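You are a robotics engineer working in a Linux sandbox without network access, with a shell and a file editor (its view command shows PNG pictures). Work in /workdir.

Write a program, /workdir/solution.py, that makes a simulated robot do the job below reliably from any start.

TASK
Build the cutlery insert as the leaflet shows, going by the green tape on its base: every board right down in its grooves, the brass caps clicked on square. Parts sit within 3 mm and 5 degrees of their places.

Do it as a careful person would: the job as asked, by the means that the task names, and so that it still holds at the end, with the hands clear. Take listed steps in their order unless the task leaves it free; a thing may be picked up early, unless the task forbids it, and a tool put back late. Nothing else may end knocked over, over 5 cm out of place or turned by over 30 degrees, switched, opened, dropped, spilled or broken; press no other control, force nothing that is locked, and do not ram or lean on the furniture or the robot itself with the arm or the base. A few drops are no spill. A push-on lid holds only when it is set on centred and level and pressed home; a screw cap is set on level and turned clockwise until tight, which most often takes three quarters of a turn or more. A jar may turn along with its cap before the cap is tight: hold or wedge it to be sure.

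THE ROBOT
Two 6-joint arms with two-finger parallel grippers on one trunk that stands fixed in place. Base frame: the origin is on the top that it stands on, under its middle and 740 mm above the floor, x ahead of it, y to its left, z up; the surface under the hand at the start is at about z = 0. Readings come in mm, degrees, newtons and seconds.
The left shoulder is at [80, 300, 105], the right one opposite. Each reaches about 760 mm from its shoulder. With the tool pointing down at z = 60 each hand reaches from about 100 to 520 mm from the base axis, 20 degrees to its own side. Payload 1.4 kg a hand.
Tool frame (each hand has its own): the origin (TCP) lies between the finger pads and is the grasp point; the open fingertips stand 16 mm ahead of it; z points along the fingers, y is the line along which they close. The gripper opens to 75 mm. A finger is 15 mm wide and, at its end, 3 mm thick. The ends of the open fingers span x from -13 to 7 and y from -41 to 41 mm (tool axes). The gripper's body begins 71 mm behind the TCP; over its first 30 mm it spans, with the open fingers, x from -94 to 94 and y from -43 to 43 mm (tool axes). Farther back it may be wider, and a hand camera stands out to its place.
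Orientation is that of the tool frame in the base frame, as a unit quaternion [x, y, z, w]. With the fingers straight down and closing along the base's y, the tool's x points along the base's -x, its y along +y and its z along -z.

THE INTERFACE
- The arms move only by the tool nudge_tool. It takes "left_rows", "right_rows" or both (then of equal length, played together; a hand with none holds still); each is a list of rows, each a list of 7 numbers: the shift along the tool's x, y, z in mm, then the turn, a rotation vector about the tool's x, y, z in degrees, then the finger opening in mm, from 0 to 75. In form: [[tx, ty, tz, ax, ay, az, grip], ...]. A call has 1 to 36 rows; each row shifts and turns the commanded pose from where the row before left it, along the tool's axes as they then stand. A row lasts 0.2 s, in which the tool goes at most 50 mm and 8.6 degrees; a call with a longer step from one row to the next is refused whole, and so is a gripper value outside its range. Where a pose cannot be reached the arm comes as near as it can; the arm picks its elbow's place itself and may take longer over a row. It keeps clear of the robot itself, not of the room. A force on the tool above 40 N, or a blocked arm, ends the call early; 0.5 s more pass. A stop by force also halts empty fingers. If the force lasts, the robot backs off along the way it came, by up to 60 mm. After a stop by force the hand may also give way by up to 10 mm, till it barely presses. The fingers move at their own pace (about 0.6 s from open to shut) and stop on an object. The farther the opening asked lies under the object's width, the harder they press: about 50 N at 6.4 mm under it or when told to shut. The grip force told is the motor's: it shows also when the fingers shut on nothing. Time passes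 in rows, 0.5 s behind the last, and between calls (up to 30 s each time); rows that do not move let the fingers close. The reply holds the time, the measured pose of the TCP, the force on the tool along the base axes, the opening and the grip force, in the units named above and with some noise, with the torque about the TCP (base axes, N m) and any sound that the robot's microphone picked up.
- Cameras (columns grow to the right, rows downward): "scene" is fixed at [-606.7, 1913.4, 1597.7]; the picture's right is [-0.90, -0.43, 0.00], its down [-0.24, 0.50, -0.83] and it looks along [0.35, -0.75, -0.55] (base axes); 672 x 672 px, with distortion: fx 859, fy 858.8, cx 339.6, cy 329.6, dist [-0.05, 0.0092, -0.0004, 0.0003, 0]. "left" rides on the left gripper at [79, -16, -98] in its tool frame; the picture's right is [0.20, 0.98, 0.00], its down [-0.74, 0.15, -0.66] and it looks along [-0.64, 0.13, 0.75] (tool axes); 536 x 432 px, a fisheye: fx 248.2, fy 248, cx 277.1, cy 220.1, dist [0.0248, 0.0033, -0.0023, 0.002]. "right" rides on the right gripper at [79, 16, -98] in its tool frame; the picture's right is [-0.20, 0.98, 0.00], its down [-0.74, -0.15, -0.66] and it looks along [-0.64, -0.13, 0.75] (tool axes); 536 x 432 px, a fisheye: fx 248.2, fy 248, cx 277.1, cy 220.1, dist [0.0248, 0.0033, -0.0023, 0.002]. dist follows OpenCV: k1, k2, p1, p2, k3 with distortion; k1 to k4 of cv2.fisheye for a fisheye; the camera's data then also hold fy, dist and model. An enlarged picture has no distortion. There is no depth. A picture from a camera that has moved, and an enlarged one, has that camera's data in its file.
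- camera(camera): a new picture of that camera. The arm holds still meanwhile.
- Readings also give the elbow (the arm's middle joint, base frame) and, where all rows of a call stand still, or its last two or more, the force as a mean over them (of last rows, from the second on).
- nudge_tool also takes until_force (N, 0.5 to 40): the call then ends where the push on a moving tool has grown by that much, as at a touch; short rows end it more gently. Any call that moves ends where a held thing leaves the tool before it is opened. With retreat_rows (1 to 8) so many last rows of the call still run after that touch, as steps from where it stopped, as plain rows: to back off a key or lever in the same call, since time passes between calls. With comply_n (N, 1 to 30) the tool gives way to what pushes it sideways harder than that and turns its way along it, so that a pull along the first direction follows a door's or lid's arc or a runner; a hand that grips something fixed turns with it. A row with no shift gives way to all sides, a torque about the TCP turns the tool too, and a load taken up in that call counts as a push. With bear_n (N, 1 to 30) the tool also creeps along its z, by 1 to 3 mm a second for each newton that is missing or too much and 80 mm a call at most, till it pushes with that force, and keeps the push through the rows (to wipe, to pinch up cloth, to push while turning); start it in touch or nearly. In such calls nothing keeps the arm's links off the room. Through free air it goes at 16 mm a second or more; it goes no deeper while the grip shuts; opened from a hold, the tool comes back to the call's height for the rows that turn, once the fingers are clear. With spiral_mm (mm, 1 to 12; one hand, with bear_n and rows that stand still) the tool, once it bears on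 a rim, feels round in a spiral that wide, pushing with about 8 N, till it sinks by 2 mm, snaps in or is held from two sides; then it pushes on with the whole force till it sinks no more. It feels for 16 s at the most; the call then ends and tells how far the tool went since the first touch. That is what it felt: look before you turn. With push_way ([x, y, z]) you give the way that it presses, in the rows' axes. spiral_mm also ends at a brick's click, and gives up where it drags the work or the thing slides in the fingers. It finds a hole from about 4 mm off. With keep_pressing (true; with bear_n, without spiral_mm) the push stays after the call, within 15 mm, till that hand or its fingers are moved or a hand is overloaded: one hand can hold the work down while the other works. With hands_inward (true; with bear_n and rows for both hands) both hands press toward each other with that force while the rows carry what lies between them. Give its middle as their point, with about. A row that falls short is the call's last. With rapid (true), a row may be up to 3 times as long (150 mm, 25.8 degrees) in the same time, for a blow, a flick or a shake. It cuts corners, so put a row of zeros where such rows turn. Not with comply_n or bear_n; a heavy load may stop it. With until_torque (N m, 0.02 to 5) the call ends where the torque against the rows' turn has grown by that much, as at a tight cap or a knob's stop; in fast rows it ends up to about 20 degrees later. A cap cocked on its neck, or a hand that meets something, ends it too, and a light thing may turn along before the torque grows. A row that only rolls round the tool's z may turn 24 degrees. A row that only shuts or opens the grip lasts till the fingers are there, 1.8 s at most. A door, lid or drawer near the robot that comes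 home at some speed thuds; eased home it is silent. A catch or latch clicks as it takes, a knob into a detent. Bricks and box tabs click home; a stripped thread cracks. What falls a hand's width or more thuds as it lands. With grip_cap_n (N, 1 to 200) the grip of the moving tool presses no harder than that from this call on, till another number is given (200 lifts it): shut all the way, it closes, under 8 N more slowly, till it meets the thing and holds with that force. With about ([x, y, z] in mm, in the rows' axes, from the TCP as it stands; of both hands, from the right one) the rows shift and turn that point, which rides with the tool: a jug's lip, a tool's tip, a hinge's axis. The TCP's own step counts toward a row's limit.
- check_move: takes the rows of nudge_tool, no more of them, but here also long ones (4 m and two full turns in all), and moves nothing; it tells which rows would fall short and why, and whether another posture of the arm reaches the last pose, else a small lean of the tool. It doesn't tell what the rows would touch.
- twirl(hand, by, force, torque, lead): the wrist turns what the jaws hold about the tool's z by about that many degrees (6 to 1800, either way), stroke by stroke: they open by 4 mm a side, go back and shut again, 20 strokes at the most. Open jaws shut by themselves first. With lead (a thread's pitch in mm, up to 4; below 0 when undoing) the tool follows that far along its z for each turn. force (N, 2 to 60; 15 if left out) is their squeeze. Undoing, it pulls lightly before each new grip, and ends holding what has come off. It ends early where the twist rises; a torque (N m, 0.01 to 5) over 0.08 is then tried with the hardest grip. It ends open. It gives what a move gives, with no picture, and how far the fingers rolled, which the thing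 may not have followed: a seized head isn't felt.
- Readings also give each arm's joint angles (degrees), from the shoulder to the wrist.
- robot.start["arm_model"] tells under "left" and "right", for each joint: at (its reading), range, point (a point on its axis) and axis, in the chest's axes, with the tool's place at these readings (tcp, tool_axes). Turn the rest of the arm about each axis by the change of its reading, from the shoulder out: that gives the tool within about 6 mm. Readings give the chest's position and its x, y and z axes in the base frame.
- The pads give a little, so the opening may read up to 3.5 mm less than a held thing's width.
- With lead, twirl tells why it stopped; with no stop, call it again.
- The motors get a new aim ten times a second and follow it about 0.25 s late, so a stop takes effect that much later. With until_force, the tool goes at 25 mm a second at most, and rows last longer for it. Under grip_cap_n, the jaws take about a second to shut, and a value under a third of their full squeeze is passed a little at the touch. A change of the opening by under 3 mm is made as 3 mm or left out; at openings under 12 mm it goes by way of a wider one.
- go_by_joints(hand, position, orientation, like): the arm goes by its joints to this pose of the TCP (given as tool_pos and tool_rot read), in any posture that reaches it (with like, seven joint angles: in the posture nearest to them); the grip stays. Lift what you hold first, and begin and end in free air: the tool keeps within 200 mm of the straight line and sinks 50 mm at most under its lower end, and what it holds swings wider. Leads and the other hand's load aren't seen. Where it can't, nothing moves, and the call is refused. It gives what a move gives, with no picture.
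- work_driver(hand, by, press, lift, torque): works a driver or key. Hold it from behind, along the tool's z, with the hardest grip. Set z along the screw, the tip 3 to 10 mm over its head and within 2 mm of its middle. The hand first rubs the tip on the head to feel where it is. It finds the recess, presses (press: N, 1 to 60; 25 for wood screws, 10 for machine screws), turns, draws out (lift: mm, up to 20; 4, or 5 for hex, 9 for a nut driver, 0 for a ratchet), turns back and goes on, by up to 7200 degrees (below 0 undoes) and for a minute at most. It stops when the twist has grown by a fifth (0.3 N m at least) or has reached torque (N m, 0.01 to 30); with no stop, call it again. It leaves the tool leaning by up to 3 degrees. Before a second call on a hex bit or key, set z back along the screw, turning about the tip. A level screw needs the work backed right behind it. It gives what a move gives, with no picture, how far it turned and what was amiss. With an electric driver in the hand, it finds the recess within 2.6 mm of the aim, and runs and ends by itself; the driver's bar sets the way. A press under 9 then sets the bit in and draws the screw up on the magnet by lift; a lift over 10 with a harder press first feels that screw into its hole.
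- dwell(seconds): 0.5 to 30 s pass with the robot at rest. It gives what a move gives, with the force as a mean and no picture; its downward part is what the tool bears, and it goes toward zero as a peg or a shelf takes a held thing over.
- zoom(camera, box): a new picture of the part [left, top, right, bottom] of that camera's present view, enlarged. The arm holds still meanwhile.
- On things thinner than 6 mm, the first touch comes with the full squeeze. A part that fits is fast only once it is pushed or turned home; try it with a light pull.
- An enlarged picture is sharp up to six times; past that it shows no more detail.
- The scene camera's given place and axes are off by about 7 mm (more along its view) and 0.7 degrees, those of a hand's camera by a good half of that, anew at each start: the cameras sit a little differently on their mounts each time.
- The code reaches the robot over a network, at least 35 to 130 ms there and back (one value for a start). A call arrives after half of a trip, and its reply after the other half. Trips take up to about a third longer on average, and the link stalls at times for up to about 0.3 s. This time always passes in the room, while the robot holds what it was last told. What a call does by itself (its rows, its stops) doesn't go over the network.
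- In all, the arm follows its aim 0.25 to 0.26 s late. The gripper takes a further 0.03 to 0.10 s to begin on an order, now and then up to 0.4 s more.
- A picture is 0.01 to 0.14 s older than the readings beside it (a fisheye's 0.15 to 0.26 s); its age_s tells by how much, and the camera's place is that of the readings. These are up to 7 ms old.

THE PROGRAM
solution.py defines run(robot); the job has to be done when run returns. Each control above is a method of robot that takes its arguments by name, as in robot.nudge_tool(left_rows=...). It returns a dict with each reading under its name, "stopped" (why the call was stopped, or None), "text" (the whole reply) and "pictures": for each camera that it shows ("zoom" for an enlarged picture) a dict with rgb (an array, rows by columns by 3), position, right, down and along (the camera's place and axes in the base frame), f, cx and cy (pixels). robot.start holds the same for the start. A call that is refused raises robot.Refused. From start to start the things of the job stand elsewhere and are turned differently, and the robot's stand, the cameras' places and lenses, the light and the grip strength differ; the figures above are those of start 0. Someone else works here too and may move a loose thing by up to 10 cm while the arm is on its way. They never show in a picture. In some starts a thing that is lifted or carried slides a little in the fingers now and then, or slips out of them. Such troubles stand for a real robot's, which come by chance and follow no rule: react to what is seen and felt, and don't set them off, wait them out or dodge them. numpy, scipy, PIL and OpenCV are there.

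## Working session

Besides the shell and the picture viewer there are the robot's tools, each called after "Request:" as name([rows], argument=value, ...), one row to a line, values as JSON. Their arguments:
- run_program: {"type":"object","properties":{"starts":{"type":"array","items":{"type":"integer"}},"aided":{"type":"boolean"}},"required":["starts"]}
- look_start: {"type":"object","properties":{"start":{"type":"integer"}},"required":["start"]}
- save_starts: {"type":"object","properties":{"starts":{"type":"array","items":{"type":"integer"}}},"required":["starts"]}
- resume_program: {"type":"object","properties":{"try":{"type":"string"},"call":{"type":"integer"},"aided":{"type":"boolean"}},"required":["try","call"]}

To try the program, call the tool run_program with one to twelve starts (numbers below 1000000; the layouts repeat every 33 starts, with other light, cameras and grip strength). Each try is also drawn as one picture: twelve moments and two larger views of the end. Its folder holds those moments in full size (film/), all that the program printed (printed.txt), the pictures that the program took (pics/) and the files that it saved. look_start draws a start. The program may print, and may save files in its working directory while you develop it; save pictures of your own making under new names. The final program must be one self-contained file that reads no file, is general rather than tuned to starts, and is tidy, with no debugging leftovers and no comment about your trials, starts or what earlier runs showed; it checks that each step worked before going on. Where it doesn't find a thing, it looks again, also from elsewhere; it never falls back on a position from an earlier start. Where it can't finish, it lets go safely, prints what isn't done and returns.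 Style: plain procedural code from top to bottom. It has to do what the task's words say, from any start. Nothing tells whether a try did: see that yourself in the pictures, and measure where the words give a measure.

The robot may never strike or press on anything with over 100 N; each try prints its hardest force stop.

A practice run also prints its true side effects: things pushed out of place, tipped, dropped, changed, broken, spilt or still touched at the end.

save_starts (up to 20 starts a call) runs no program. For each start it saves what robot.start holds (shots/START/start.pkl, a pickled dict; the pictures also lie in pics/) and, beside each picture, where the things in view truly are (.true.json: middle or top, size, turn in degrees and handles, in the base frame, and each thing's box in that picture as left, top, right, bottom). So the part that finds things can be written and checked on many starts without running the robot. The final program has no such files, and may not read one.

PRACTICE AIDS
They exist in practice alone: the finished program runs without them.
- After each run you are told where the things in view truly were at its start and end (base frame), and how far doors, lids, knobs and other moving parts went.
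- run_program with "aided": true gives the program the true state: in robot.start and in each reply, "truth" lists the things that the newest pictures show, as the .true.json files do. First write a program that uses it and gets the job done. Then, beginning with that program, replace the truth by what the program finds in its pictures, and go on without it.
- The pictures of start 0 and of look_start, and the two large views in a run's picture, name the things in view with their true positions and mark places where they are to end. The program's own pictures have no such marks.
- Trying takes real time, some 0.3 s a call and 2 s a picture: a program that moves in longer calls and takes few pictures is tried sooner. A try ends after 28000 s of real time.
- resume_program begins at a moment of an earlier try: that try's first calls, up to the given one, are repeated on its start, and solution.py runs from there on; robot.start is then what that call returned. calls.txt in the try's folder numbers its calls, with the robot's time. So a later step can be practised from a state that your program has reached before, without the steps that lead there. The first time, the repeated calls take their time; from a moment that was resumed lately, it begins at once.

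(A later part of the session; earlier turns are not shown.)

```bash
cd /workdir && sh build.sh && cat src/10_head.py src/20_parts.py src/30_vision.py
```

```text
"""Builds the cutlery insert: four walls, three dividers, seven slats and four brass caps.

The hand cameras find every part. Edge models of the parts are fitted to enlarged pictures, which
calibrates the arms against the base, guides each grasp and lines a held part up with its grooves.
Lengths are in mm, angles in degrees; poses are 4 x 4 matrices in the robot's base frame.
"""
import itertools
from types import SimpleNamespace

import cv2
import numpy as np
from numpy.linalg import inv, norm
from scipy import ndimage
from scipy.optimize import linear_sum_assignment
from scipy.spatial.transform import Rotation

W = SimpleNamespace()   # what is known of the robot and the bench during a run


class Trouble(Exception):
    """A step did not work as planned."""


# ---------------------------------------------------------------- poses

def turn(x=0.0, y=0.0, z=0.0):
    """Pose that turns by a rotation vector."""
    T = np.eye(4)
    T[:3, :3] = cv2.Rodrigues(np.radians([x, y, z]))[0]
    return T


def shift(x=0.0, y=0.0, z=0.0):
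    T = np.eye(4)
    T[:3, 3] = x, y, z
    return T


def twist(v):
    """Pose from three shifts and a rotation vector."""
    return shift(*v[:3]) @ turn(*v[3:])


def untwist(T):
    return np.r_[T[:3, 3], np.degrees(Rotation.from_matrix(T[:3, :3]).as_rotvec())]


def apply(T, points):
    return np.asarray(points, float) @ T[:3, :3].T + T[:3, 3]


def heading(T):
    return np.degrees(np.arctan2(T[1, 0], T[0, 0]))


def upright(x, y, z, yaw):
    return shift(x, y, z) @ turn(z=yaw)


def between(A, B, share):
    T = A @ turn(*untwist(inv(A) @ B)[3:] * share)
    T[:3, 3] += (B - A)[:3, 3] * share
    return T


# ---------------------------------------------------------------- the arms

SIDE = {"left": 1, "right": -1}
LINKS = np.array([264.0, 252.3, 74.0])
ELBOW_BEND = 13.76
WRIST = np.array([-44.0, 0.0, -166.3])      # wrist centre in the tool frame
JOINT_LOW = np.array([-148.0, -88.0, 24.0, -88.0, 2.0, -118.0])
JOINT_HIGH = np.array([173.0, 118.0, 175.0, 88.0, 178.0, 118.0])


def forward(hand, q):
    side = SIDE[hand]
    slopes = np.radians([q[1], q[1] + q[2] - ELBOW_BEND, q[1] + q[2] + q[3]])
    return (shift(*W.shoulder[hand]) @ turn(z=-side * q[0])
            @ shift(20 + np.sin(slopes) @ LINKS, 0, np.cos(slopes) @ LINKS) @ turn(y=np.degrees(slopes[2]))
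            @ turn(x=side * (90 - q[4])) @ turn(z=-side * q[5]) @ shift(*-WRIST))


def inverse(hand, T):
    """Joint angles for a tool pose; a pose out of reach gives an elbow angle below its range."""
    side = SIDE[hand]
    wrist = apply(T, WRIST) - W.shoulder[hand]
    swing = np.degrees(np.arctan2(wrist[1], wrist[0]))
    R = turn(z=-swing)[:3, :3] @ T[:3, :3]
    slope = np.arctan2(R[0, 2], R[2, 2]) % (2 * np.pi)
    out = np.hypot(wrist[0], wrist[1]) - 20 - LINKS[2] * np.sin(slope)
    up = wrist[2] - LINKS[2] * np.cos(slope)
    cosine = (out ** 2 + up ** 2 - LINKS[0] ** 2 - LINKS[1] ** 2) / (2 * LINKS[0] * LINKS[1])
    bend = np.arccos(np.clip(cosine, -1, 1))
    upper = np.arctan2(out, up) - np.arctan2(LINKS[1] * np.sin(bend), LINKS[0] + LINKS[1] * np.cos(bend))
    upper, elbow = np.degrees(upper), np.degrees(bend) + ELBOW_BEND
    return np.array([-side * swing, upper, elbow, np.degrees(slope) - upper - elbow,
                     90 + side * np.degrees(np.arcsin(np.clip(R[1, 2], -1, 1))),
                     -side * np.degrees(np.arctan2(R[1, 0], R[1, 1]))])


def other_hand(hand):
    return "left" if hand == "right" else "right"


def joints(hand):
    return np.delete(W.reading[hand + "_joint angles"], 2)


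def read_pose(hand):
    T = shift(*W.reading[hand + "_tool_pos"])
    T[:3, :3] = Rotation.from_quat(W.reading[hand + "_tool_rot"]).as_matrix()
    return T


def arm_errors(hand, state=None):
    """The calibrated joint offsets of an arm and the shift of its camera."""
    errors = (W.state if state is None else state)[3:].reshape(2, 12)[int(hand == "right")]
    return errors[:6], twist(errors[6:])


def true_camera(hand, q, given, state=None):
    offsets, slip = arm_errors(hand, state)
    return forward(hand, q + offsets) @ inv(forward(hand, q)) @ given @ slip


def tool(hand):
    """Where the fingers truly are."""
    return true_camera(hand, joints(hand), read_pose(hand) @ W.mount[hand]) @ inv(W.camera[hand])


def tool_at(hand, q):
    """Where the fingers truly are at these joint readings."""
    offsets, slip = arm_errors(hand)
    return forward(hand, q + offsets) @ W.mount[hand] @ slip @ inv(W.camera[hand])


def joints_for(hand, T):
    """The joint readings at which the fingers are truly at T."""
    offsets, slip = arm_errors(hand)
    return inverse(hand, T @ W.camera[hand] @ inv(W.mount[hand] @ slip)) - offsets


def joint_room(q):
    """Degrees left to the nearest joint limit."""
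    return min((q - JOINT_LOW).min(), (JOINT_HIGH - q).min())


def leeway(hand, T):
    return joint_room(joints_for(hand, T))


# ---------------------------------------------------------------- the parts, as sets of boxes

MAT, FELT, OAK, WALNUT, BEECH, BRASS, TAPE, PAPER = range(8)
COLOURS = np.log([[108, 138, 130], [155, 165, 192], [222, 175, 112], [135, 88, 70], [235, 215, 182],
                  [175, 142, 40], [55, 170, 85], [250, 250, 250]])
FEATURES = np.array([[1 / 6, 1 / 6, 1 / 6], [1, -1, 0], [0, -1, 1]])    # brightness, red and blue of a log colour
SHEEN = np.array([0.85, -0.35, 0.35]) @ FEATURES    # how brass may gleam, and wood seen at a grazing angle
FLOOR = 8.0                 # top of the base plate
POST_X, POST_Y, POST_TOP = 128.0, 188.0, FLOOR + 50
ROW, COLUMN = 60.0, 94.0    # pitch of the grooves
SIZE = {"long wall": (363, 12, 50), "short wall": (243, 12, 50), "divider": (251, 12, 46),
        "slat": (89, 6, 46), "cap": (28, 28, 12)}
ALIKE = {"long wall": (0,), "short wall": (0,), "divider": (0, 180), "slat": (0, 180), "cap": (0, 90, 180, 270)}
UNLIKE = {"long wall": (0, 180), "short wall": (0, 180), "divider": (0,), "slat": (0,), "cap": (0, 22, 45, 68)}
MISTAKEN = {"long wall": (0, COLUMN, -COLUMN), "short wall": (0, ROW, -ROW), "divider": (0, ROW, -ROW), "slat": (0,), "cap": (0,)}
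VARIANTS = {kind: [upright(x, 0, 0, yaw) for x in MISTAKEN[kind] for yaw in (0, 180)[:1 + ("wall" in kind)]] for kind in SIZE}
LEAFLET_WIDTH, LEAFLET_DEPTH, LEAFLET_LEAN = 425, 200, 30
MATERIAL = {"long wall": OAK, "short wall": OAK, "divider": WALNUT, "slat": BEECH, "cap": BRASS}


def box(xs, ys, zs, material, sharp=True):
    return [min(xs), min(ys), min(zs), max(xs), max(ys), max(zs), material, sharp]


def base_boxes():
    """The base, its long sides along y and its tape towards -x and +y."""
    boxes = [box((-140, 140), (-200, 200), (0, FLOOR), OAK), box((-122, 122), (-182, 182), (6, FLOOR + 0.2), FELT),
             box((-97, -73), (116, 166), (6, FLOOR + 0.3), TAPE)]
    for sx, sy in itertools.product((1, -1), repeat=2):
        for xs, ys in (((3.5, 12), (-12, 12)), ((-12, 12), (3.5, 12)), ((-6, 12), (-6, 12)), ((-12, -3.5), (-12, -3.5))):
            boxes.append(box(sx * np.add(POST_X, xs), sy * np.add(POST_Y, ys), (FLOOR, POST_TOP), OAK))
        boxes.append(box(sx * np.add(POST_X, (-5, 5)), sy * np.add(POST_Y, (-5, 5)), (FLOOR, POST_TOP + 8), BEECH, False))
    return boxes


def part_boxes(kind):
    """A part with its origin in the middle of its top, x along it; a wall has its grooves towards +y."""
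    length, _, height = SIZE[kind]
    material = MATERIAL[kind]
    if kind == "cap":
        return [box((-14, 14), (-14, 14), (-12, -1.5), BRASS), box((-12.5, 12.5), (-12.5, 12.5), (-12, 0), BRASS)]
    if kind == "slat":
        return [box((-44.5, 44.5), (-3, 3), (-42, 0), BEECH)] + [
            box((k / 2 - 44.5, 44.5 - k / 2), (k / 2 - 3, 3 - k / 2), (-42 - k, -41 - k), BEECH, False) for k in range(1, 5)]
    pitch = COLUMN if kind == "long wall" else ROW
    shoulder = length / 2 - (4 if kind == "divider" else 6)
    cuts = [-shoulder] + [k * pitch + d for k in (-1, 0, 1) for d in (-3.5, 3.5)] + [shoulder]
    web = (-2 if kind == "divider" else -6, 2)
    boxes = [box(cuts[i:i + 2], web if i % 2 else (-6, 6), (-height, 0), material) for i in range(7)]
    return boxes + [box((s * shoulder, s * length / 2), (-3, 3), (6 - height, 0), material) for s in (1, -1)]


def points_along(start, end):
    """Points on an edge: place, direction and the length each stands for."""
    way = np.subtract(end, start)
    length = norm(way)
    count = int(length / (0.9 if length < 7 else 1.4 if length < 13 else 2.5 if length < 51 else 5)) * (length > 2.6)
    return [[*start + way * (k + 0.5) / count, *way / length, length / count] for k in range(count)]


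def taper_points():
    """Points on the edges of a slat's tapered foot."""
    signs = np.array([(1, 1, 1), (-1, 1, 1), (-1, -1, 1), (1, -1, 1)])
    foot = signs * (42.5, 1, -46)
    return sum(map(points_along, [*foot, *foot], [*signs * (44.5, 3, -42), *np.roll(foot, 1, 0)]), [])


def edge_points(boxes):
    """Points on the sharp edges of the boxes."""
    rows = {}
    for b in boxes[boxes[:, 7] > 0]:
        for axis, i, j in itertools.product(range(3), (0, 1), (0, 1)):
            for row in points_along(*(b[:3] + np.roll([end, i, j], axis) * (b[3:6] - b[:3]) for end in (0, 1))):
                rows[tuple(np.round(row[:3], 1))] = row
    rows = np.array(list(rows.values()))
    filled = 0
    for a, b in itertools.product((0.1, -0.1), repeat=2):
        probe = (rows[:, :3] + a * np.roll(rows[:, 3:6], 1, 1) + b * np.roll(rows[:, 3:6], 2, 1))[:, None]
        filled = filled + ((probe > boxes[:, :3]) & (probe < boxes[:, 3:6])).all(2).any(1)
    return rows[filled % 2 == 1]


def in_groove(kind, points):
    """Which of these points on a part's surface lie in the shade of a groove."""
    x, y, z = np.abs(points).T
    if kind == "base":
        x, y = x - POST_X, y - POST_Y
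        return (z > FLOOR + 1) & (z < POST_TOP - 0.1) & (np.maximum(x, y) < 3.6) & (np.maximum(x, y) > -3.6) & (np.minimum(x, y) > -11.9)
    if kind in ("slat", "cap", "leaflet"):
        return np.zeros(len(points), bool)
    pitch = COLUMN if kind == "long wall" else ROW
    return (np.minimum(x, np.abs(x - pitch)) < 3.6) & (y < 5.9) & (z > 0.1)


BOXES = {kind: np.array(part_boxes(kind), float) for kind in SIZE}
BOXES["base"] = np.array(base_boxes(), float)
BOXES["leaflet"] = np.array([box((0, 2), (-LEAFLET_WIDTH / 2, LEAFLET_WIDTH / 2), (0, 308), PAPER)], float)
EDGES = {kind: edge_points(boxes) for kind, boxes in BOXES.items()}
EDGES["slat"] = np.vstack([EDGES["slat"], taper_points()])
BOUNDS = {kind: np.r_[boxes[:, :3].min(0), boxes[:, 3:6].max(0)] for kind, boxes in BOXES.items()}


def corners(kind):
    return np.array(list(itertools.product(*BOUNDS[kind].reshape(2, 3).T)))


def overturned(kind, R):
    """The pose of a part, in its own frame, after this turn about its middle."""
    return shift(z=-SIZE[kind][2] / 2) @ R @ shift(z=SIZE[kind][2] / 2)


def base_pose(state=None):
    x, y, yaw = (W.state if state is None else state)[:3]
    return upright(x, y, 0, yaw)


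def new_part(kind, T):
    return SimpleNamespace(kind=kind, pose=inv(base_pose()) @ T, slot=None, parked=False, tries=0, refusals=0)


def frame_of(part):
    """A part's pose is kept relative to the hand that holds it, or else to the base."""
    holders = [hand for hand in SIDE if W.held[hand] is part]
    return tool(holders[0]) if holders else base_pose()


def pose_of(part):
    return frame_of(part) @ part.pose


def scenery(parts):
    return [(part.kind, pose_of(part)) for part in parts]


# ---------------------------------------------------------------- pictures and edge fitting

FINGER = np.array([(5, 0, 17), (5, 3, 17), (-6, 0, 17), (-6, 3, 17), (5, 25, -44), (5, 25, -58), (5, 0, -58),
                   (-75, 0, -58), (-75, 25, -58)], float)
PALM = np.array([*itertools.product((-80, 3), (-62, 62), (-57, -100)), (-16, 30, -150), (-16, -30, -150)], float)
CUBE = np.array(list(itertools.product((-1, 1), repeat=3)))
BALL = np.vstack([CUBE * 0.6, np.eye(3), -np.eye(3)])
POLE = CUBE * (45, 45, 450) + (0, 0, 450)
WIDE = (0.0, -0.2, 1.0)     # a window of a hand camera: middle and half width, as tangents


def given_camera(picture):
    T = shift(*picture["position"])
    T[:3, :3] = Rotation.from_matrix(np.c_[picture["right"], picture["down"], picture["along"]]).as_matrix()
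    return T


def project(view, points):
    local = (points - view.pose[:3, 3]) @ view.pose[:3, :3]
    return local[..., :2] / np.maximum(local[..., 2:], 1e-3) * view.f + view.centre


def rays(view, pixels):
    return np.c_[(pixels - view.centre) / view.f, np.ones(len(pixels))] @ view.pose[:3, :3].T


def outline_in(view, points):
    """The convex outline in a picture of those points that lie ahead of its camera."""
    ahead = points[apply(inv(view.pose), points)[:, 2] > 5]
    return cv2.convexHull(np.clip(project(view, ahead) if len(ahead) else [[-9, -9]], -2e4, 2e4).astype(np.int32))


def fisheye_pixel(hand, x, y):
    lens = W.lens[hand]
    angle = np.arctan(np.hypot(x, y)) + 1e-9
    return np.array([lens["cx"], lens["cy"]]) + (lens["f"] * angle * (1 + lens["dist"][0] * angle ** 2)
                                                 / np.tan(angle) * np.array([x, y]))


def enlarge(camera, frame):
    picture = W.robot.zoom(camera=camera, box=np.round(frame).astype(int).tolist())["pictures"]["zoom"]
    return SimpleNamespace(hand=camera, rgb=picture["rgb"], f=picture["f"], given=given_camera(picture),
                           centre=np.array([picture["cx"], picture["cy"]]))


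def covered(view, hulls):
    """The pixels that the hulls of these sets of points cover."""
    mask = np.zeros(view.rgb.shape[:2], np.uint8)
    for points in hulls:
        cv2.fillConvexPoly(mask, outline_in(view, points), 1)
    return mask > 0


def grip_hulls(hand):
    """Sets of points, in the tool frame, whose hulls cover the fingers and the palm."""
    finger = FINGER + [0, W.reading[hand + "_opening"] / 2, 0]
    return [finger, finger * [1, -1, 1], PALM]


def shoot(hand, window):
    """An enlarged picture from a hand's camera, with its calibrated pose and a mask of the robot."""
    x, y, half = window
    pixels = np.array([[fisheye_pixel(hand, x + i, y + j) for i in (-half, half)] for j in (-half, half)])
    limit = np.array(W.lens[hand]["rgb"].shape[1::-1])
    low = np.clip([pixels[:, 0, 0].mean(), pixels[0, :, 1].mean()], 0, limit - 20)
    view = enlarge(hand, np.r_[low, np.clip([pixels[:, 1, 0].mean(), pixels[1, :, 1].mean()], low + 20, limit)])
    view.joints, view.pose = joints(hand), W.camera[hand]
    view.gripper = covered(view, grip_hulls(hand))
    view.pose = true_camera(hand, view.joints, view.given)
    hulls = arm_hulls(other_hand(hand)) + arm_hulls(hand)[:2] + [POLE]
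    hidden = view.gripper | covered(view, [points for points in hulls if apply(inv(view.pose), points)[:, 2].min() > 5])
    view.free = cv2.distanceTransform(np.uint8(~hidden), cv2.DIST_L2, 3) > 3 + view.f / 90
    return view


def window_on(hand, points, margin):
    """The window that shows these points from where the hand is."""
    local = apply(inv(tool(hand) @ W.camera[hand]), points)
    tangents = np.clip(local[:, :2] / np.maximum(local[:, 2:], 10), (-1.4, -1.2), (1.4, 0.7))
    low, high = tangents.min(0), tangents.max(0)
    return (*(low + high) / 2, (high - low).max() / 2 + margin / max(local[:, 2].mean(), 60))


def box_hits(origin, inverses, boxes):
    """Depths at which rays meet boxes (boxes by rays), and enter their three slabs. Takes 1 / direction, as 3 by n."""
    a, b = ((ends - origin).T[:, :, None] * inverses[:, None] for ends in (boxes[:, :3], boxes[:, 3:6]))
    entries = np.minimum(a, b)
    entry = entries.max(0)
    return np.where((entry <= np.maximum(a, b).min(0)) & (entry > 0), entry, np.inf), entries


def cast(view, pixels, scene):
    """Depth and expected log colour of what these pixels show, and whether it may gleam."""
    eye, directions = view.pose[:3, 3], rays(view, pixels).T
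    depth = np.full(len(pixels), np.inf)
    colour = np.tile(COLOURS[MAT], (len(pixels), 1))
    glossy = np.zeros(len(pixels), bool)
    for kind, T in scene:
        origin, local = (eye - T[:3, 3]) @ T[:3, :3], T[:3, :3].T @ directions + 1e-12
        near = np.flatnonzero(box_hits(origin, 1 / local, BOUNDS[kind][None])[0][0] < depth)
        if len(near):
            hits, entries = box_hits(origin, 1 / local.take(near, 1), BOXES[kind])
            first, each = hits.argmin(0), np.arange(len(near))
            front = hits[first, each] < depth[near]
            near, first, each = near[front], first[front], each[front]
            depth[near], face = hits[first, each], entries[:, first, each].argmax(0)
            shade = 0.35 * (1 - np.abs(T[2, face])) + 0.5 * in_groove(kind, origin + (depth[near] * local[:, near]).T)
            colour[near] = COLOURS[BOXES[kind][first, 6].astype(int)] - (kind != "cap") * shade[:, None]
            grazing = np.abs(local[face, near]) < 0.2 * norm(local[:, near], axis=0)
            glossy[near] = grazing | (kind == "cap") | (kind == "slat") & (face < 2)
    return depth, colour, glossy


def in_view(view, pixels, border=5):
    size = len(view.rgb)
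    cells = np.clip(pixels, 0, size - 1).astype(int)
    return ((pixels > border) & (pixels < size - 1 - border)).all(-1) & view.free[cells[..., 1], cells[..., 0]]


def visible_edges(view, things, others):
    """The things' edge points that should show: place, direction, pixel, normal, colour step and weight."""
    scene = things + others
    points = np.vstack([apply(T, EDGES[kind][:, :3]) for kind, T in things])
    steps = np.vstack([EDGES[kind][:, 3:6] * EDGES[kind][:, 6:] @ T[:3, :3].T for kind, T in things])
    pixels = project(view, points)
    keep = np.flatnonzero(in_view(view, pixels))
    keep = keep[cast(view, pixels[keep], scene)[0] > (points[keep] - view.pose[:3, 3]) @ view.pose[:3, 2] - 0.3]
    points, steps, pixels = points[keep], steps[keep], pixels[keep]
    along = project(view, points + steps) - pixels
    length = norm(along, axis=1) + 1e-6
    normals = along[:, ::-1] * [-1, 1] / length[:, None]
    _, colours, glossy = cast(view, np.vstack([pixels + 1.5 * normals, pixels - 1.5 * normals]), scene)
    change = np.subtract(*np.split(colours, 2)) @ FEATURES.T
    glossy = np.subtract(*np.split(1.0 * glossy, 2))
    contrast = norm(change, axis=1)
    keep = contrast > 0.1
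    return SimpleNamespace(points=points[keep], steps=steps[keep], pixels=pixels[keep], normals=normals[keep],
                           channels=(change[keep] / contrast[keep, None]) @ FEATURES, contrast=contrast[keep], glossy=glossy[keep],
                           weights=np.minimum(length[keep] / 4, 1))


def edge_profiles(view, edges, reach, blur):
    """How much the picture changes in the expected way, from -reach to reach pixels across each edge point."""
    image = cv2.GaussianBlur(view.rgb.astype(np.float32), (0, 0), blur) + 8
    across = np.arange(-reach - 1, reach + 2)[:, None] * edges.normals[:, None]
    colours = 0
    for step in (-1.5, 0, 1.5):
        grid = (edges.pixels + step * edges.normals[:, ::-1] * [1, -1])[:, None] + across
        colours = colours + cv2.remap(image, grid.astype(np.float32), None, cv2.INTER_LINEAR, borderMode=cv2.BORDER_REPLICATE)
    level = ndimage.uniform_filter1d(colours, 9, axis=1, mode="nearest")[:, 1:-1]
    change = (colours[:, 2:] - colours[:, :-2]) / level * (0.3 + blur)
    return np.maximum(np.einsum("nkc,nc->nk", change, edges.channels), change @ SHEEN * edges.glossy[:, None])


def edge_offsets(view, edges, spans):
    """Distance in pixels from each edge point to the best edge within its span, and that edge's strength (0 to 1)."""
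    reach = int(spans.max())
    profiles = edge_profiles(view, edges, reach + 1, 0.73 + np.median(spans) / 30)
    before, middle, after = profiles[:, :-2], profiles[:, 1:-1], profiles[:, 2:]
    offsets = np.arange(-reach, reach + 1)
    out = np.abs(offsets) / spans[:, None]
    peaks = middle * ((middle >= before) & (middle >= after) & (out <= 1))
    at = np.arange(len(peaks)), (peaks * (1 - 0.5 * out)).argmax(1)
    fine = 0.5 * (before[at] - after[at]) / np.minimum(before[at] - 2 * middle[at] + after[at], -1e-6)
    return offsets[at[1]] + np.clip(fine, -1, 1), np.clip(peaks[at] / (0.03 + 0.15 * edges.contrast), 0, 1)


def edge_slopes(view, edges, frame):
    """Pixels that each edge point moves along its normal for a twist of the things about the frame."""
    local = (edges.points - view.pose[:3, 3]) @ view.pose[:3, :3]
    slope = np.c_[edges.normals, -(edges.normals * local[:, :2]).sum(1) / local[:, 2]] * view.f / local[:, 2:]
    slope = slope @ view.pose[:3, :3].T @ frame[:3, :3]
    return np.c_[slope, np.radians(np.cross(apply(inv(frame), edges.points), slope))]


def fit(views, things, others, frame, doubt, scale=3.0):
    """Moves the things as one, with the frame, until their edges lie on those in the pictures.

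    doubt is the covariance of the frame's pose; the search begins that many deviations wide and narrows.
    Gives the frame's pose, its covariance, and the share and the amount of the edges that were found."""
    prior = inv(doubt)
    found = nothing = SimpleNamespace(pose=frame, cov=doubt, share=0.0, count=0.0)
    for scale in scale * 0.6 ** np.arange(12):
        moved = [(kind, found.pose @ inv(frame) @ T) for kind, T in things]
        rows = []
        for view in views:
            edges = visible_edges(view, moved, others)
            if len(edges.points) > 3:
                slopes = edge_slopes(view, edges, found.pose)
                spans = np.clip(scale * np.sqrt(((slopes @ doubt) * slopes).sum(1)), 3, 45)
                rows.append(np.c_[slopes, np.transpose(edge_offsets(view, edges, spans)), edges.weights, spans])
        if not rows:
            return nothing
        rows = np.vstack(rows)
        slopes, (offsets, strength, weights, spans) = rows[:, :6], rows[:, 6:].T
        away, step = untwist(inv(frame) @ found.pose), np.zeros(6)
        for width in (1.0, 0.6, 0.4, 0.3, 0.2, 0.2):
            misfit = (offsets - slopes @ step) / np.maximum(width * spans, 1.0)
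            trust = weights * strength ** 2 / (1 + misfit ** 2) ** 2 / (spans / 2) ** 2
            information = slopes.T @ (slopes * trust[:, None]) + prior
            step = np.linalg.solve(information, slopes.T @ (trust * offsets) - prior @ away)
        agree = (np.abs(offsets - slopes @ step) < np.maximum(1.5, 0.6 * norm(slopes[:, :3], axis=1))) & (strength > 0.4)
        found = SimpleNamespace(pose=found.pose @ twist(step), cov=inv(information),
                                share=weights @ agree / weights.sum(), count=weights @ agree)
        if np.percentile(spans, 80) < 4.5 and scale < 1:
            break
    return found


def edge_evidence(view, edges, pixels, blur):
    """From 0 to 1: how well the picture shows each edge at these pixels (trials by edge points by 2)."""
    image = cv2.GaussianBlur(view.rgb.astype(np.float32), (0, 0), blur) + 8
    ahead, behind = (cv2.remap(image, (pixels + step * edges.normals).astype(np.float32), None, cv2.INTER_LINEAR,
                               borderMode=cv2.BORDER_REPLICATE) for step in (blur, -blur))
    change = np.einsum("knc,nc->kn", np.log(ahead / behind), edges.channels)
    change = np.where(edges.glossy, np.maximum(change, np.log(ahead / behind) @ SHEEN * edges.glossy), change)
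    return np.clip(change / (0.05 + 0.25 * edges.contrast), -0.5, 1) * in_view(view, pixels)


def slide(views, kind, T, others, reach):
    """Slides a board along itself to where its grooves and ends are seen. Gives the pose and how well they show."""
    shifts = np.arange(-reach, reach + 0.1, 0.4)
    score, total = np.zeros(len(shifts)), 1e-6
    for view in views:
        edges = visible_edges(view, [(kind, T)], others)
        across = np.abs(edges.steps @ T[:3, 0]) < 0.1
        if across.any():
            moved = project(view, edges.points + shifts[:, None, None] * T[:3, 0])
            speed = np.abs(((project(view, edges.points + T[:3, 0]) - edges.pixels) * edges.normals).sum(1))
            weights = across * edges.weights * np.minimum(speed, 2) ** 2
            score += edge_evidence(view, edges, moved, 1.5) @ weights
            total += weights.sum()
    best = np.argmax(ndimage.gaussian_filter1d(score, 1) / total - 0.1 * np.abs(shifts) / reach)
    return T @ shift(shifts[best]), score[best] / max(total, 8)


def doubt_of(spread):
    return np.diag(np.square(spread, dtype=float))


def carried_doubt(spread, source, frame):
    """Covariance, about the frame, of a pose error with this spread about the source."""
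    T = inv(frame) @ source
    carry = np.kron(np.eye(2), T[:3, :3])
    carry[:3, 3:] = np.radians(np.cross(T[:3, 3], T[:3, :3].T).T)
    return carry @ doubt_of(spread) @ carry.T
```

```bash
cd /workdir && cat src/35_space.py src/40_motion.py src/50_calibrate.py
```

```text
# ---------------------------------------------------------------- room to move

def gripper_balls(opening):
    """Balls (place and radius) that cover a gripper, in its tool frame."""
    balls = [(87, y, -107, 22) for y in (-17, 17)] + [(45, 0, -125, 12), (-44, 0, -125, 42), (-44, 0, -170, 42)]
    balls += [(x, y, -76, 20) for x in (-62, -36, -10) for y in (-44, -15, 15, 44)] + [(-74, y, -84, 20) for y in (-20, 20)]
    for z, side in itertools.product((16, 8, 0, -10, -24, -40, -56), (1, -1)):
        up = 16 - z
        for x, y in itertools.product(np.linspace(-6 - 0.93 * up, 5, 2 + up // 14), (0, min(3 + 0.33 * up, 25))):
            balls.append((x, side * (opening / 2 + y), z, 0))
    return np.array(balls, float)


def part_balls(kind, T):
    """Points along the edges of a part."""
    low, high = BOUNDS[kind].reshape(2, 3)
    xs = np.linspace(low[0], high[0], int((high[0] - low[0]) / 14) + 2)
    points = apply(T, list(itertools.product(xs, (low[1], high[1]), (low[2], high[2]))))
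    return np.c_[points, np.zeros(len(points))]


def arm_balls(hand, q):
    """Balls along the upper arm and the forearm."""
    slopes = np.radians([q[1], q[1] + q[2] - ELBOW_BEND, q[1] + q[2] + q[3]])
    knots = np.cumsum([(20, 0, 0), *(LINKS[:, None] * np.c_[np.sin(slopes), np.zeros(3), np.cos(slopes)])], axis=0)
    points = np.vstack([np.linspace(knots[i], knots[i + 1], n) for i, n in enumerate((5, 5, 2))])
    return np.c_[apply(shift(*W.shoulder[hand]) @ turn(z=-SIDE[hand] * q[0]), points), np.full(len(points), 48)]


def arm_hulls(hand):
    """Sets of points whose hulls cover an arm: its foot, its links, its gripper and its camera."""
    knots = [W.shoulder[hand] * (1, 1, 0.4), *arm_balls(hand, joints(hand))[[0, 4, 9, 11], :3], apply(tool(hand), (-44, 0, -115))]
    links = [np.vstack([a + size * BALL, b + size * BALL]) for a, b, size in zip(knots, knots[1:], (60, 52, 55, 48, 40))]
    camera = np.vstack([CUBE * 20 + W.mount[hand][:3, 3] + (8, 0, -9), CUBE * 10 + (-10, 0, -140)])
    return links + [apply(tool(hand), points) for points in (*grip_hulls(hand), camera)]


def solid(T, bounds):
    """An obstacle: the way into its own frame, and its half sizes."""
    low, high = np.reshape(bounds, (2, 3))
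    return inv(T @ shift(*(low + high) / 2)), (high - low) / 2


def gripper_solids(T, opening):
    """Obstacles that cover a gripper at T."""
    bounds = [(-82, -64, -100, 5, 64, -57), (-85, -42, -215, 0, 42, -100), (0, -40, -140, 110, 40, -85)]
    for (low, high), side in itertools.product(itertools.pairwise((-58, -34, -16, -4, 4, 10, 16)), (1, -1)):
        up = 16 - low
        bounds.append(box((-6 - 0.93 * up, 5), side * (opening / 2 + np.array([0, min(3 + 0.33 * up, 25)])), (low, high), 0)[:6])
    return [solid(T, each) for each in bounds]


def arm_solids(hand, q):
    return [solid(shift(*ball[:3]), np.repeat([-45, 45], 3)) for ball in arm_balls(hand, q)]


def stacked(solids):
    return np.array([way for way, _ in solids]), np.array([half for _, half in solids])


def body():
    """The robot's mast and the feet of its arms."""
    return [solid(np.eye(4), (-45, -45, 0, 45, 45, 900))] + [solid(shift(*W.shoulder[h]), (-55, -55, -110, 55, 55, 30)) for h in SIDE]


def obstacles(hand, but=(), arms=True):
    """Everything that this hand must not meet, with or without the other arm."""
    base = base_pose()
    other = other_hand(hand)
    solids = [solid(np.eye(4), (-900, -2000, -200, 1500, 2000, 0))] + body()
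    if arms:
        solids += arm_solids(other, joints(other)) + gripper_solids(tool(other), W.reading[other + "_opening"])
    if W.base_known:
        solids.append(solid(base, (-140, -200, 0, 140, 200, FLOOR)))
        for x, y in itertools.product((POST_X, -POST_X), (POST_Y, -POST_Y)):
            solids += [solid(base @ shift(x, y), (-12, -12, 0, 12, 12, POST_TOP)),
                       solid(base @ shift(x, y), (-4, -4, 0, 4, 4, POST_TOP + 8))]
    solids += [solid(pose_of(part), BOUNDS[part.kind]) for part in W.parts
               if part is not W.held[hand] and not any(part is spared for spared in but)]
    return stacked(solids + W.fixtures)


def gaps(balls, solids):
    """Least distance of the balls from each obstacle; below 0 where they meet."""
    ways, halves = solids
    beyond = np.abs(balls[:, :3] @ ways[:, :3, :3].transpose(0, 2, 1) + ways[:, None, :3, 3]) - halves[:, None]
    return (norm(np.maximum(beyond, 0), axis=2) + np.minimum(beyond.max(2), 0) - balls[:, 3]).min(1)


def gap(balls, solids):
    return gaps(balls, solids).min()


def placed(balls, T):
    return np.c_[apply(T, balls[:, :3]), balls[:, 3]]


# ---------------------------------------------------------------- moving

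REST = np.array([-80.0, -10, 85, 80, 90, 0])
FRICTION = np.array([0.17, 0.22, 0.15, 0.25, 0.38, 0.3])     # degrees by which the joints trail their command
DITHER = np.outer((2.2, -1.8, 1.4, -1, 0.6, -0.3, 0), FRICTION * (1, 1, -1.5, 1, 1, 1))


def move(hand, aims, opening=None):
    """Plays commanded poses, one a row, and then some rows at rest."""
    W.opening[hand] = W.opening[hand] if opening is None else float(opening)
    rows = []
    for aim in aims:
        step = untwist(inv(W.aim[hand]) @ aim)
        count = int(max(norm(step[:3]) / 45, norm(step[3:]) / 8)) + 1
        poses = [between(W.aim[hand], aim, k / count) for k in range(count + 1)]
        rows += [untwist(inv(A) @ B).tolist() + [W.opening[hand]] for A, B in zip(poses, poses[1:])]
        W.aim[hand] = aim
    rows += [[0.0] * 6 + [W.opening[hand]]] * (2 if aims else 4)
    for first in range(0, len(rows), 36):
        W.reading = W.robot.nudge_tool(**{hand + "_rows": rows[first:first + 36]})
        W.heard += W.reading["text"].partition("heard:")[2]
        if W.reading["stopped"] or "out of reach" in W.reading["text"]:
            LOG("STOP", W.reading["stopped"], [line for line in W.reading["text"].split("\n") if "reach" in line], joints(hand), tool(hand)[:3, 3], W.reading["text"].partition("heard:")[2], W.reading[hand + "_opening"])
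            W.aim[hand], W.lag[hand] = read_pose(hand), np.zeros(6)
            raise Trouble(W.reading["stopped"] or "the %s hand's aim is out of reach" % hand)


def command(hand, q):
    """The commanded pose at which the joints come to rest at q."""
    return forward(hand, np.clip(q + W.lag[hand], JOINT_LOW + [1, 1, -6, 0.4, 1, 0.4], JOINT_HIGH - 0.4))


def aim_for(hand, T):
    return command(hand, joints_for(hand, T))


def note_lag(hand, T):
    """In free air, after a dither about T: learns how far the joints sag, or finds the command anew if it has strayed."""
    astray = untwist(inv(W.aim[hand]) @ read_pose(hand))
    if norm(astray[:3]) > 16 or norm(astray[3:]) > 3.5:
        LOG("ASTRAY", astray)
        W.lag[hand] = np.zeros(6)
        return anchor(hand, T)
    W.lag[hand] = 0.4 * W.lag[hand] + 0.6 * np.clip(inverse(hand, W.aim[hand]) - inverse(hand, read_pose(hand)), -2, 2)


def through(hand, poses):
    """Commanded poses that take the hand through these poses, each a little ahead for the joints' friction."""
    aims, last, lead = [], joints(hand), np.zeros(6)
    for T in poses:
        q = joints_for(hand, T)
        lead = np.clip(lead + 2 * (q - last), -FRICTION, FRICTION)
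        aims.append(command(hand, q + lead))
        last = q
    return aims


def line(A, B, step):
    """Poses along the straight way from A to B."""
    way = untwist(inv(A) @ B)
    count = int(max(norm(way[:3]) / step, norm(way[3:]) / 4)) + 1
    return [between(A, B, k / count) for k in range(1, count + 1)]


def straight(hand, T, step):
    return through(hand, line(tool(hand), T, step))


def dither(hand, T):
    """Commanded poses that sway ever less about T, so that the joints' friction leaves the hand right there."""
    q = joints_for(hand, T)
    return [command(hand, q + sway) for sway in DITHER]


def settle(hand, T):
    move(hand, straight(hand, T, 15) + dither(hand, T))
    note_lag(hand, T)


def joint_line(knots):
    """Joint angles along the knots, in steps of one row, slower at both ends."""
    lengths = np.r_[0, np.cumsum([max(np.abs(b - a) / (3.5, 3.5, 4, 6, 6, 7)) + 1e-6 for a, b in zip(knots, knots[1:])])]
    shares = np.linspace(0, 1, int(1.25 * lengths[-1]) + 3)
    shares = shares - 0.08 * np.sin(2 * np.pi * shares)
    return np.array([np.interp(shares * lengths[-1], lengths, angles) for angles in np.transpose(knots)]).T


def route(hand, T):
    """Joint angles of a free way to T: the direct one, or a raised one."""
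    start, end = joints(hand), np.clip(joints_for(hand, T), JOINT_LOW, JOINT_HIGH)
    solids = obstacles(hand)
    balls = gripper_balls(W.opening[hand])
    if W.held[hand]:
        balls = np.vstack([balls, part_balls(W.held[hand].kind, W.held[hand].pose)])

    def room(q):
        return gap(np.vstack([placed(balls, tool_at(hand, q)), arm_balls(hand, q)[2:]]), solids)

    def raised(q, by):
        return np.clip(q - [0, by, 0, 0, 0, 0], JOINT_LOW, JOINT_HIGH)

    def spare(path):
        """The least room beyond what is wanted; less is wanted near an end that is tight itself."""
        places = np.array([tool_at(hand, q)[:3, 3] for q in path])
        wanted = np.minimum(*(free - 4 + 0.25 * norm(places - places[i], axis=1) for i, free in ends))
        return (np.array([room(q) for q in path]) - np.minimum(wanted, 25)).min()

    ends = (0, room(start)), (-1, room(end))
    if ends[1][1] < -4:
        raise Trouble("there is no room for the %s hand where it is to go" % hand)
    ways = [[raised(start, by), raised(end, by)] for by in (0, 4, 8, 13, 20)]
    for upper, elbow in ((0, 90), (-20, 110), (15, 65), (-30, 90)):
        folded = [np.array([q[0], upper, elbow, 70, 90, q[5]]) for q in (start, end)]
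        ways += [[raised(start, 8), via, raised(end, 8)] for via in (np.mean(folded, 0), *folded)]
        ways.append([raised(start, 8), *folded, raised(end, 8)])
    tried = []
    for way in ways:
        path = joint_line([start, *way, end])
        tried.append((spare(path), path))
        if tried[-1][0] >= 0:
            break
    least, path = max(tried, key=lambda each: each[0])
    LOG("route", hand, len(tried), least, len(path), start, end) if len(tried) > 4 else None
    if least < -15:
        raise Trouble("no free way for the %s hand" % hand)
    return path[1:]


def travel(hand, T, opening=None, exact=False):
    """Goes through free air to T, or as near as the joints allow."""
    aims = [command(hand, q) for q in route(hand, T)] + (dither(hand, T) if exact else [])
    move(hand, aims, opening)
    if exact:
        note_lag(hand, T)


def meets_body(hand, aim):
    """Asks the robot whether its own body would keep the arm from this commanded pose."""
    above = np.clip(inverse(hand, shift(z=50) @ aim), JOINT_LOW, JOINT_HIGH)
    poses = [W.aim[hand], *(forward(hand, q) for q in np.linspace(joints(hand), above, 12)[1:]), aim]
    rows = [untwist(inv(A) @ B).tolist() + [48.0] for A, B in itertools.pairwise(poses)]
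    return "robot's body" in W.robot.check_move(**{hand + "_rows": rows})["text"]


def rest_pose(hand):
    return tool_at(hand, REST)


def use(hand):
    """Makes room for this hand by sending the other one to its rest."""
    other = other_hand(hand)
    if np.abs(joints(other) - REST).max() > 5:
        travel(other, rest_pose(other))


def anchor(hand, T):
    """Goes to a pose by the joints, which makes the commanded pose known."""
    aim = aim_for(hand, T)
    W.reading = W.robot.go_by_joints(hand=hand, position=aim[:3, 3].tolist(),
                                     orientation=Rotation.from_matrix(aim[:3, :3]).as_quat().tolist())
    W.aim[hand] = aim


def setup(robot):
    W.robot, W.reading, W.lens = robot, robot.start, robot.start["pictures"]
    W.heard, W.mishaps, W.lost_at, W.watch, W.seen = "", 0, None, None, None
    W.state, W.chance = np.zeros(27), np.random.default_rng(0)
    W.doubt = np.diag(np.square([40, 40, 5] + 2 * [1, 1, 1, 2.5, 2.5, 2.5, 4, 4, 4, 0.5, 0.5, 0.5]))
    W.base_known, W.parts, W.fixtures, W.leaflet, W.tint = False, [], [], [], {}
    W.shoulder, W.mount, W.camera, W.aim, W.lag, W.opening, W.held = {}, {}, {}, {}, {}, {}, {}
    for hand in SIDE:
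        model = robot.start["arm_model"][hand]
        W.shoulder[hand] = np.add(robot.start["chest position"], [*model["point"][0][:2], model["point"][1][2]])
        W.mount[hand] = inv(read_pose(hand)) @ given_camera(robot.start["pictures"][hand])
        W.camera[hand], W.aim[hand] = W.mount[hand], read_pose(hand)
        W.lag[hand], W.opening[hand], W.held[hand] = np.zeros(6), 75.0, None
    W.body, W.jammed = stacked(body()), {}


# ---------------------------------------------------------------- calibration

ARM_NOISE = (1.0, 1.0, 1.0, 0.3, 0.3, 0.3)      # what the calibration cannot explain of a camera's pose


def fit_base(views, T, doubt):
    """Fits the base, with what is built into it, near the pose T; from other starts too while the fit is poor."""
    built = [("base", np.eye(4))] + [(part.kind, part.pose) for part in W.parts if part.slot and part.kind != "cap"]
    loose = scenery(part for part in W.parts if not part.slot or part.kind == "cap")
    fits = []
    for away in W.chance.multivariate_normal(np.zeros(6), doubt, 6) * np.array([[0], [0], [1], [1], [2], [2]]):
        start = T @ twist(away)
        fits.append(fit(views, [(kind, start @ pose) for kind, pose in built], loose, start, doubt, 7 if len(fits) == 1 else 4))
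        if fits[-1].share > (0.86, 0.8, 0.76, 0.73, 0.7, 0)[len(fits) - 1] - 0.1 * (views[0].hand == "scene"):
            break
    found = max(fits, key=lambda found: found.share * found.count ** 0.3)
    LOG("base", views[0].hand, found, untwist(inv(T) @ found.pose), [round(f.share, 2) for f in fits], views=views, scene=[(k, found.pose @ pose) for k, pose in built], others=loose)
    return found


def see_base(views):
    """Fits the base to pictures from one place of a hand, and refines the calibration.

    Gives the pose at which the base appears from this place of the hand, or None."""
    view = views[0]

    def seen_with(state):
        return inv(true_camera(view.hand, view.joints, view.given, state)) @ base_pose(state)

    expected = inv(seen_with(W.state))
    slopes = np.array([10 * untwist(expected @ seen_with(W.state + step / 10)) for step in np.eye(len(W.state))]).T
    doubt = slopes @ W.doubt @ slopes.T + carried_doubt(ARM_NOISE, view.pose, base_pose())
    start, rough = base_pose(), np.trace(doubt[:3, :3]) > 12 ** 2
    for size in (1, 0.4, 0.15) if rough else ():
        trials = [start @ twist(v) for v in size * W.chance.multivariate_normal(np.zeros(6), doubt, 600)]
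        start = trials[np.argmax(felt_match(view, trials))]
    found = fit_base(views, start, doubt * (36 / np.trace(doubt[:3, :3]) if rough else 1))
    if found.share < 0.6 or found.count < 60:
        return None
    seen = inv(view.pose) @ found.pose
    gain = W.doubt @ slopes.T @ inv(doubt)
    W.state = W.state + gain @ untwist(inv(base_pose()) @ found.pose)
    W.doubt = W.doubt - gain @ (doubt - found.cov) @ gain.T + np.diag(W.doubt.diagonal()) * 2e-4
    return refresh(views)[0].pose @ seen


def overview(base):
    """The scene camera's picture of the base, placed so that it shows the base at this pose; none if it shows badly."""
    lens = W.lens["scene"]
    camera = given_camera(lens)
    whole = SimpleNamespace(pose=camera, f=lens["f"], centre=np.array([lens["cx"], lens["cy"]]))
    pixels = project(whole, apply(base, CUBE * (150, 210, 60) + (0, 0, 60)))
    view = enlarge("scene", np.clip([*pixels.min(0), *pixels.max(0)], 0, len(lens["rgb"])))
    if W.watch is None:
        view.pose = camera
        doubt = carried_doubt((7, 7, 12, 0.7, 0.7, 0.7), camera, base) + doubt_of((8, 8, 3, 1, 1, 1.5))
    else:
        view.pose, doubt = base @ W.watch, doubt_of((0.7, 0.7, 0.3, 0.1, 0.1, 0.2))
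    view.free = ~covered(view, [points for hand in SIDE for points in arm_hulls(hand)])
    found = fit_base([view], base, doubt)
    if found.share < 0.6 or found.count < 100:
        return []
    W.watch = inv(found.pose) @ view.pose
    view.pose = base @ W.watch
    return [view]


def fingertip_ray(view, tip):
    """Direction, in the camera's frame, of the very end of the dark grey finger that should be at tip."""
    view.pose = W.camera[view.hand]
    light, red, _ = tints(view)
    light, red, size = cv2.GaussianBlur(light, (0, 0), 1), cv2.GaussianBlur(red, (0, 0), 2.5), len(light)
    behind = np.percentile(light[size // 6:size // 2, size // 3:-size // 3], 35)
    labels, _ = ndimage.label(ndimage.binary_opening((light < behind - 0.27) & (np.abs(red - 0.02) < 0.12), iterations=3))
    outward = project(view, tip) - project(view, tip + [0, np.sign(tip[1]), -5])
    outward /= norm(outward)
    ends = []
    for label in np.unique(labels[-size // 4])[1:]:
        pixels = np.argwhere(labels == label)[:, ::-1]
        far = pixels @ outward
        ends.append(pixels[far > far.max() - 0.005 * view.f].mean(0) + 0.002 * view.f * outward)
    end = min(ends, key=lambda end: norm(end - project(view, tip)), default=view.centre)
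    LOG("tip", end, views=[view], mark=end)
    return np.r_[(end - view.centre) / view.f, 1]


def camera_by_fingers(hand):
    """Where the camera sits relative to the fingers, from their tips at two openings; None if they show badly."""
    tips, directions = [], []
    for opening in (75, 16):
        move(hand, [], opening)
        for side in (1, -1):
            tip = np.array([4.5, side * (W.reading[hand + "_opening"] / 2 + 1.25), 16])
            local = apply(inv(W.camera[hand]), tip)
            direction = fingertip_ray(shoot(hand, (*local[:2] / local[2], 0.2)), tip)
            tips.append(tip)
            directions.append(W.mount[hand][:3, :3] @ direction / norm(direction))
    across = np.array([np.eye(3) - np.outer(d, d) for d in directions])
    place = np.linalg.solve(across.sum(0), np.einsum("nij,nj->i", across, tips))
    misfit = np.abs(np.einsum("nij,nj->ni", across, tips - place)).max()
    LOG("fingers", hand, place - W.mount[hand][:3, 3], misfit)
    return place if misfit < 1.2 and norm(place - W.mount[hand][:3, 3]) < 16 else None


def calibrate_fingers(hand):
    """Looks at the fingertips against plain ground until two places of the hand agree on them."""
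    solids, plain, options = obstacles(hand, arms=False), W.bare | footprint("base", base_pose(), 0), []
    for q in VIEWPOINTS:
        T = tool_at(hand, q)
        eye = (T @ W.camera[hand])[:3, 3]
        ways = apply(T, list(itertools.product((-12, 5, 22), range(-54, 55, 6), (16,)))) - eye
        clutter = 1 - under(eye - ways * eye[2] / np.minimum(ways[:, 2:], -1), plain).mean()
        if clutter < 0.3 and gap(placed(gripper_balls(75), T), solids) > 40:
            options.append((1000 * clutter + norm(q - joints(hand)), q))
    places = []
    for _, q in sorted(options, key=lambda option: option[0])[:8]:
        travel(hand, tool_at(hand, q), 75)
        place = camera_by_fingers(hand)
        if place is not None:
            close = [other for other in places if norm(other - place) < 1.5]
            places.append(place)
            if close:
                places = close + [place]
                break
    if not places:
        raise Trouble("the %s fingertips are not to be seen" % hand)
    W.camera[hand] = shift(*np.median(places, axis=0) - W.mount[hand][:3, 3]) @ W.mount[hand]
```

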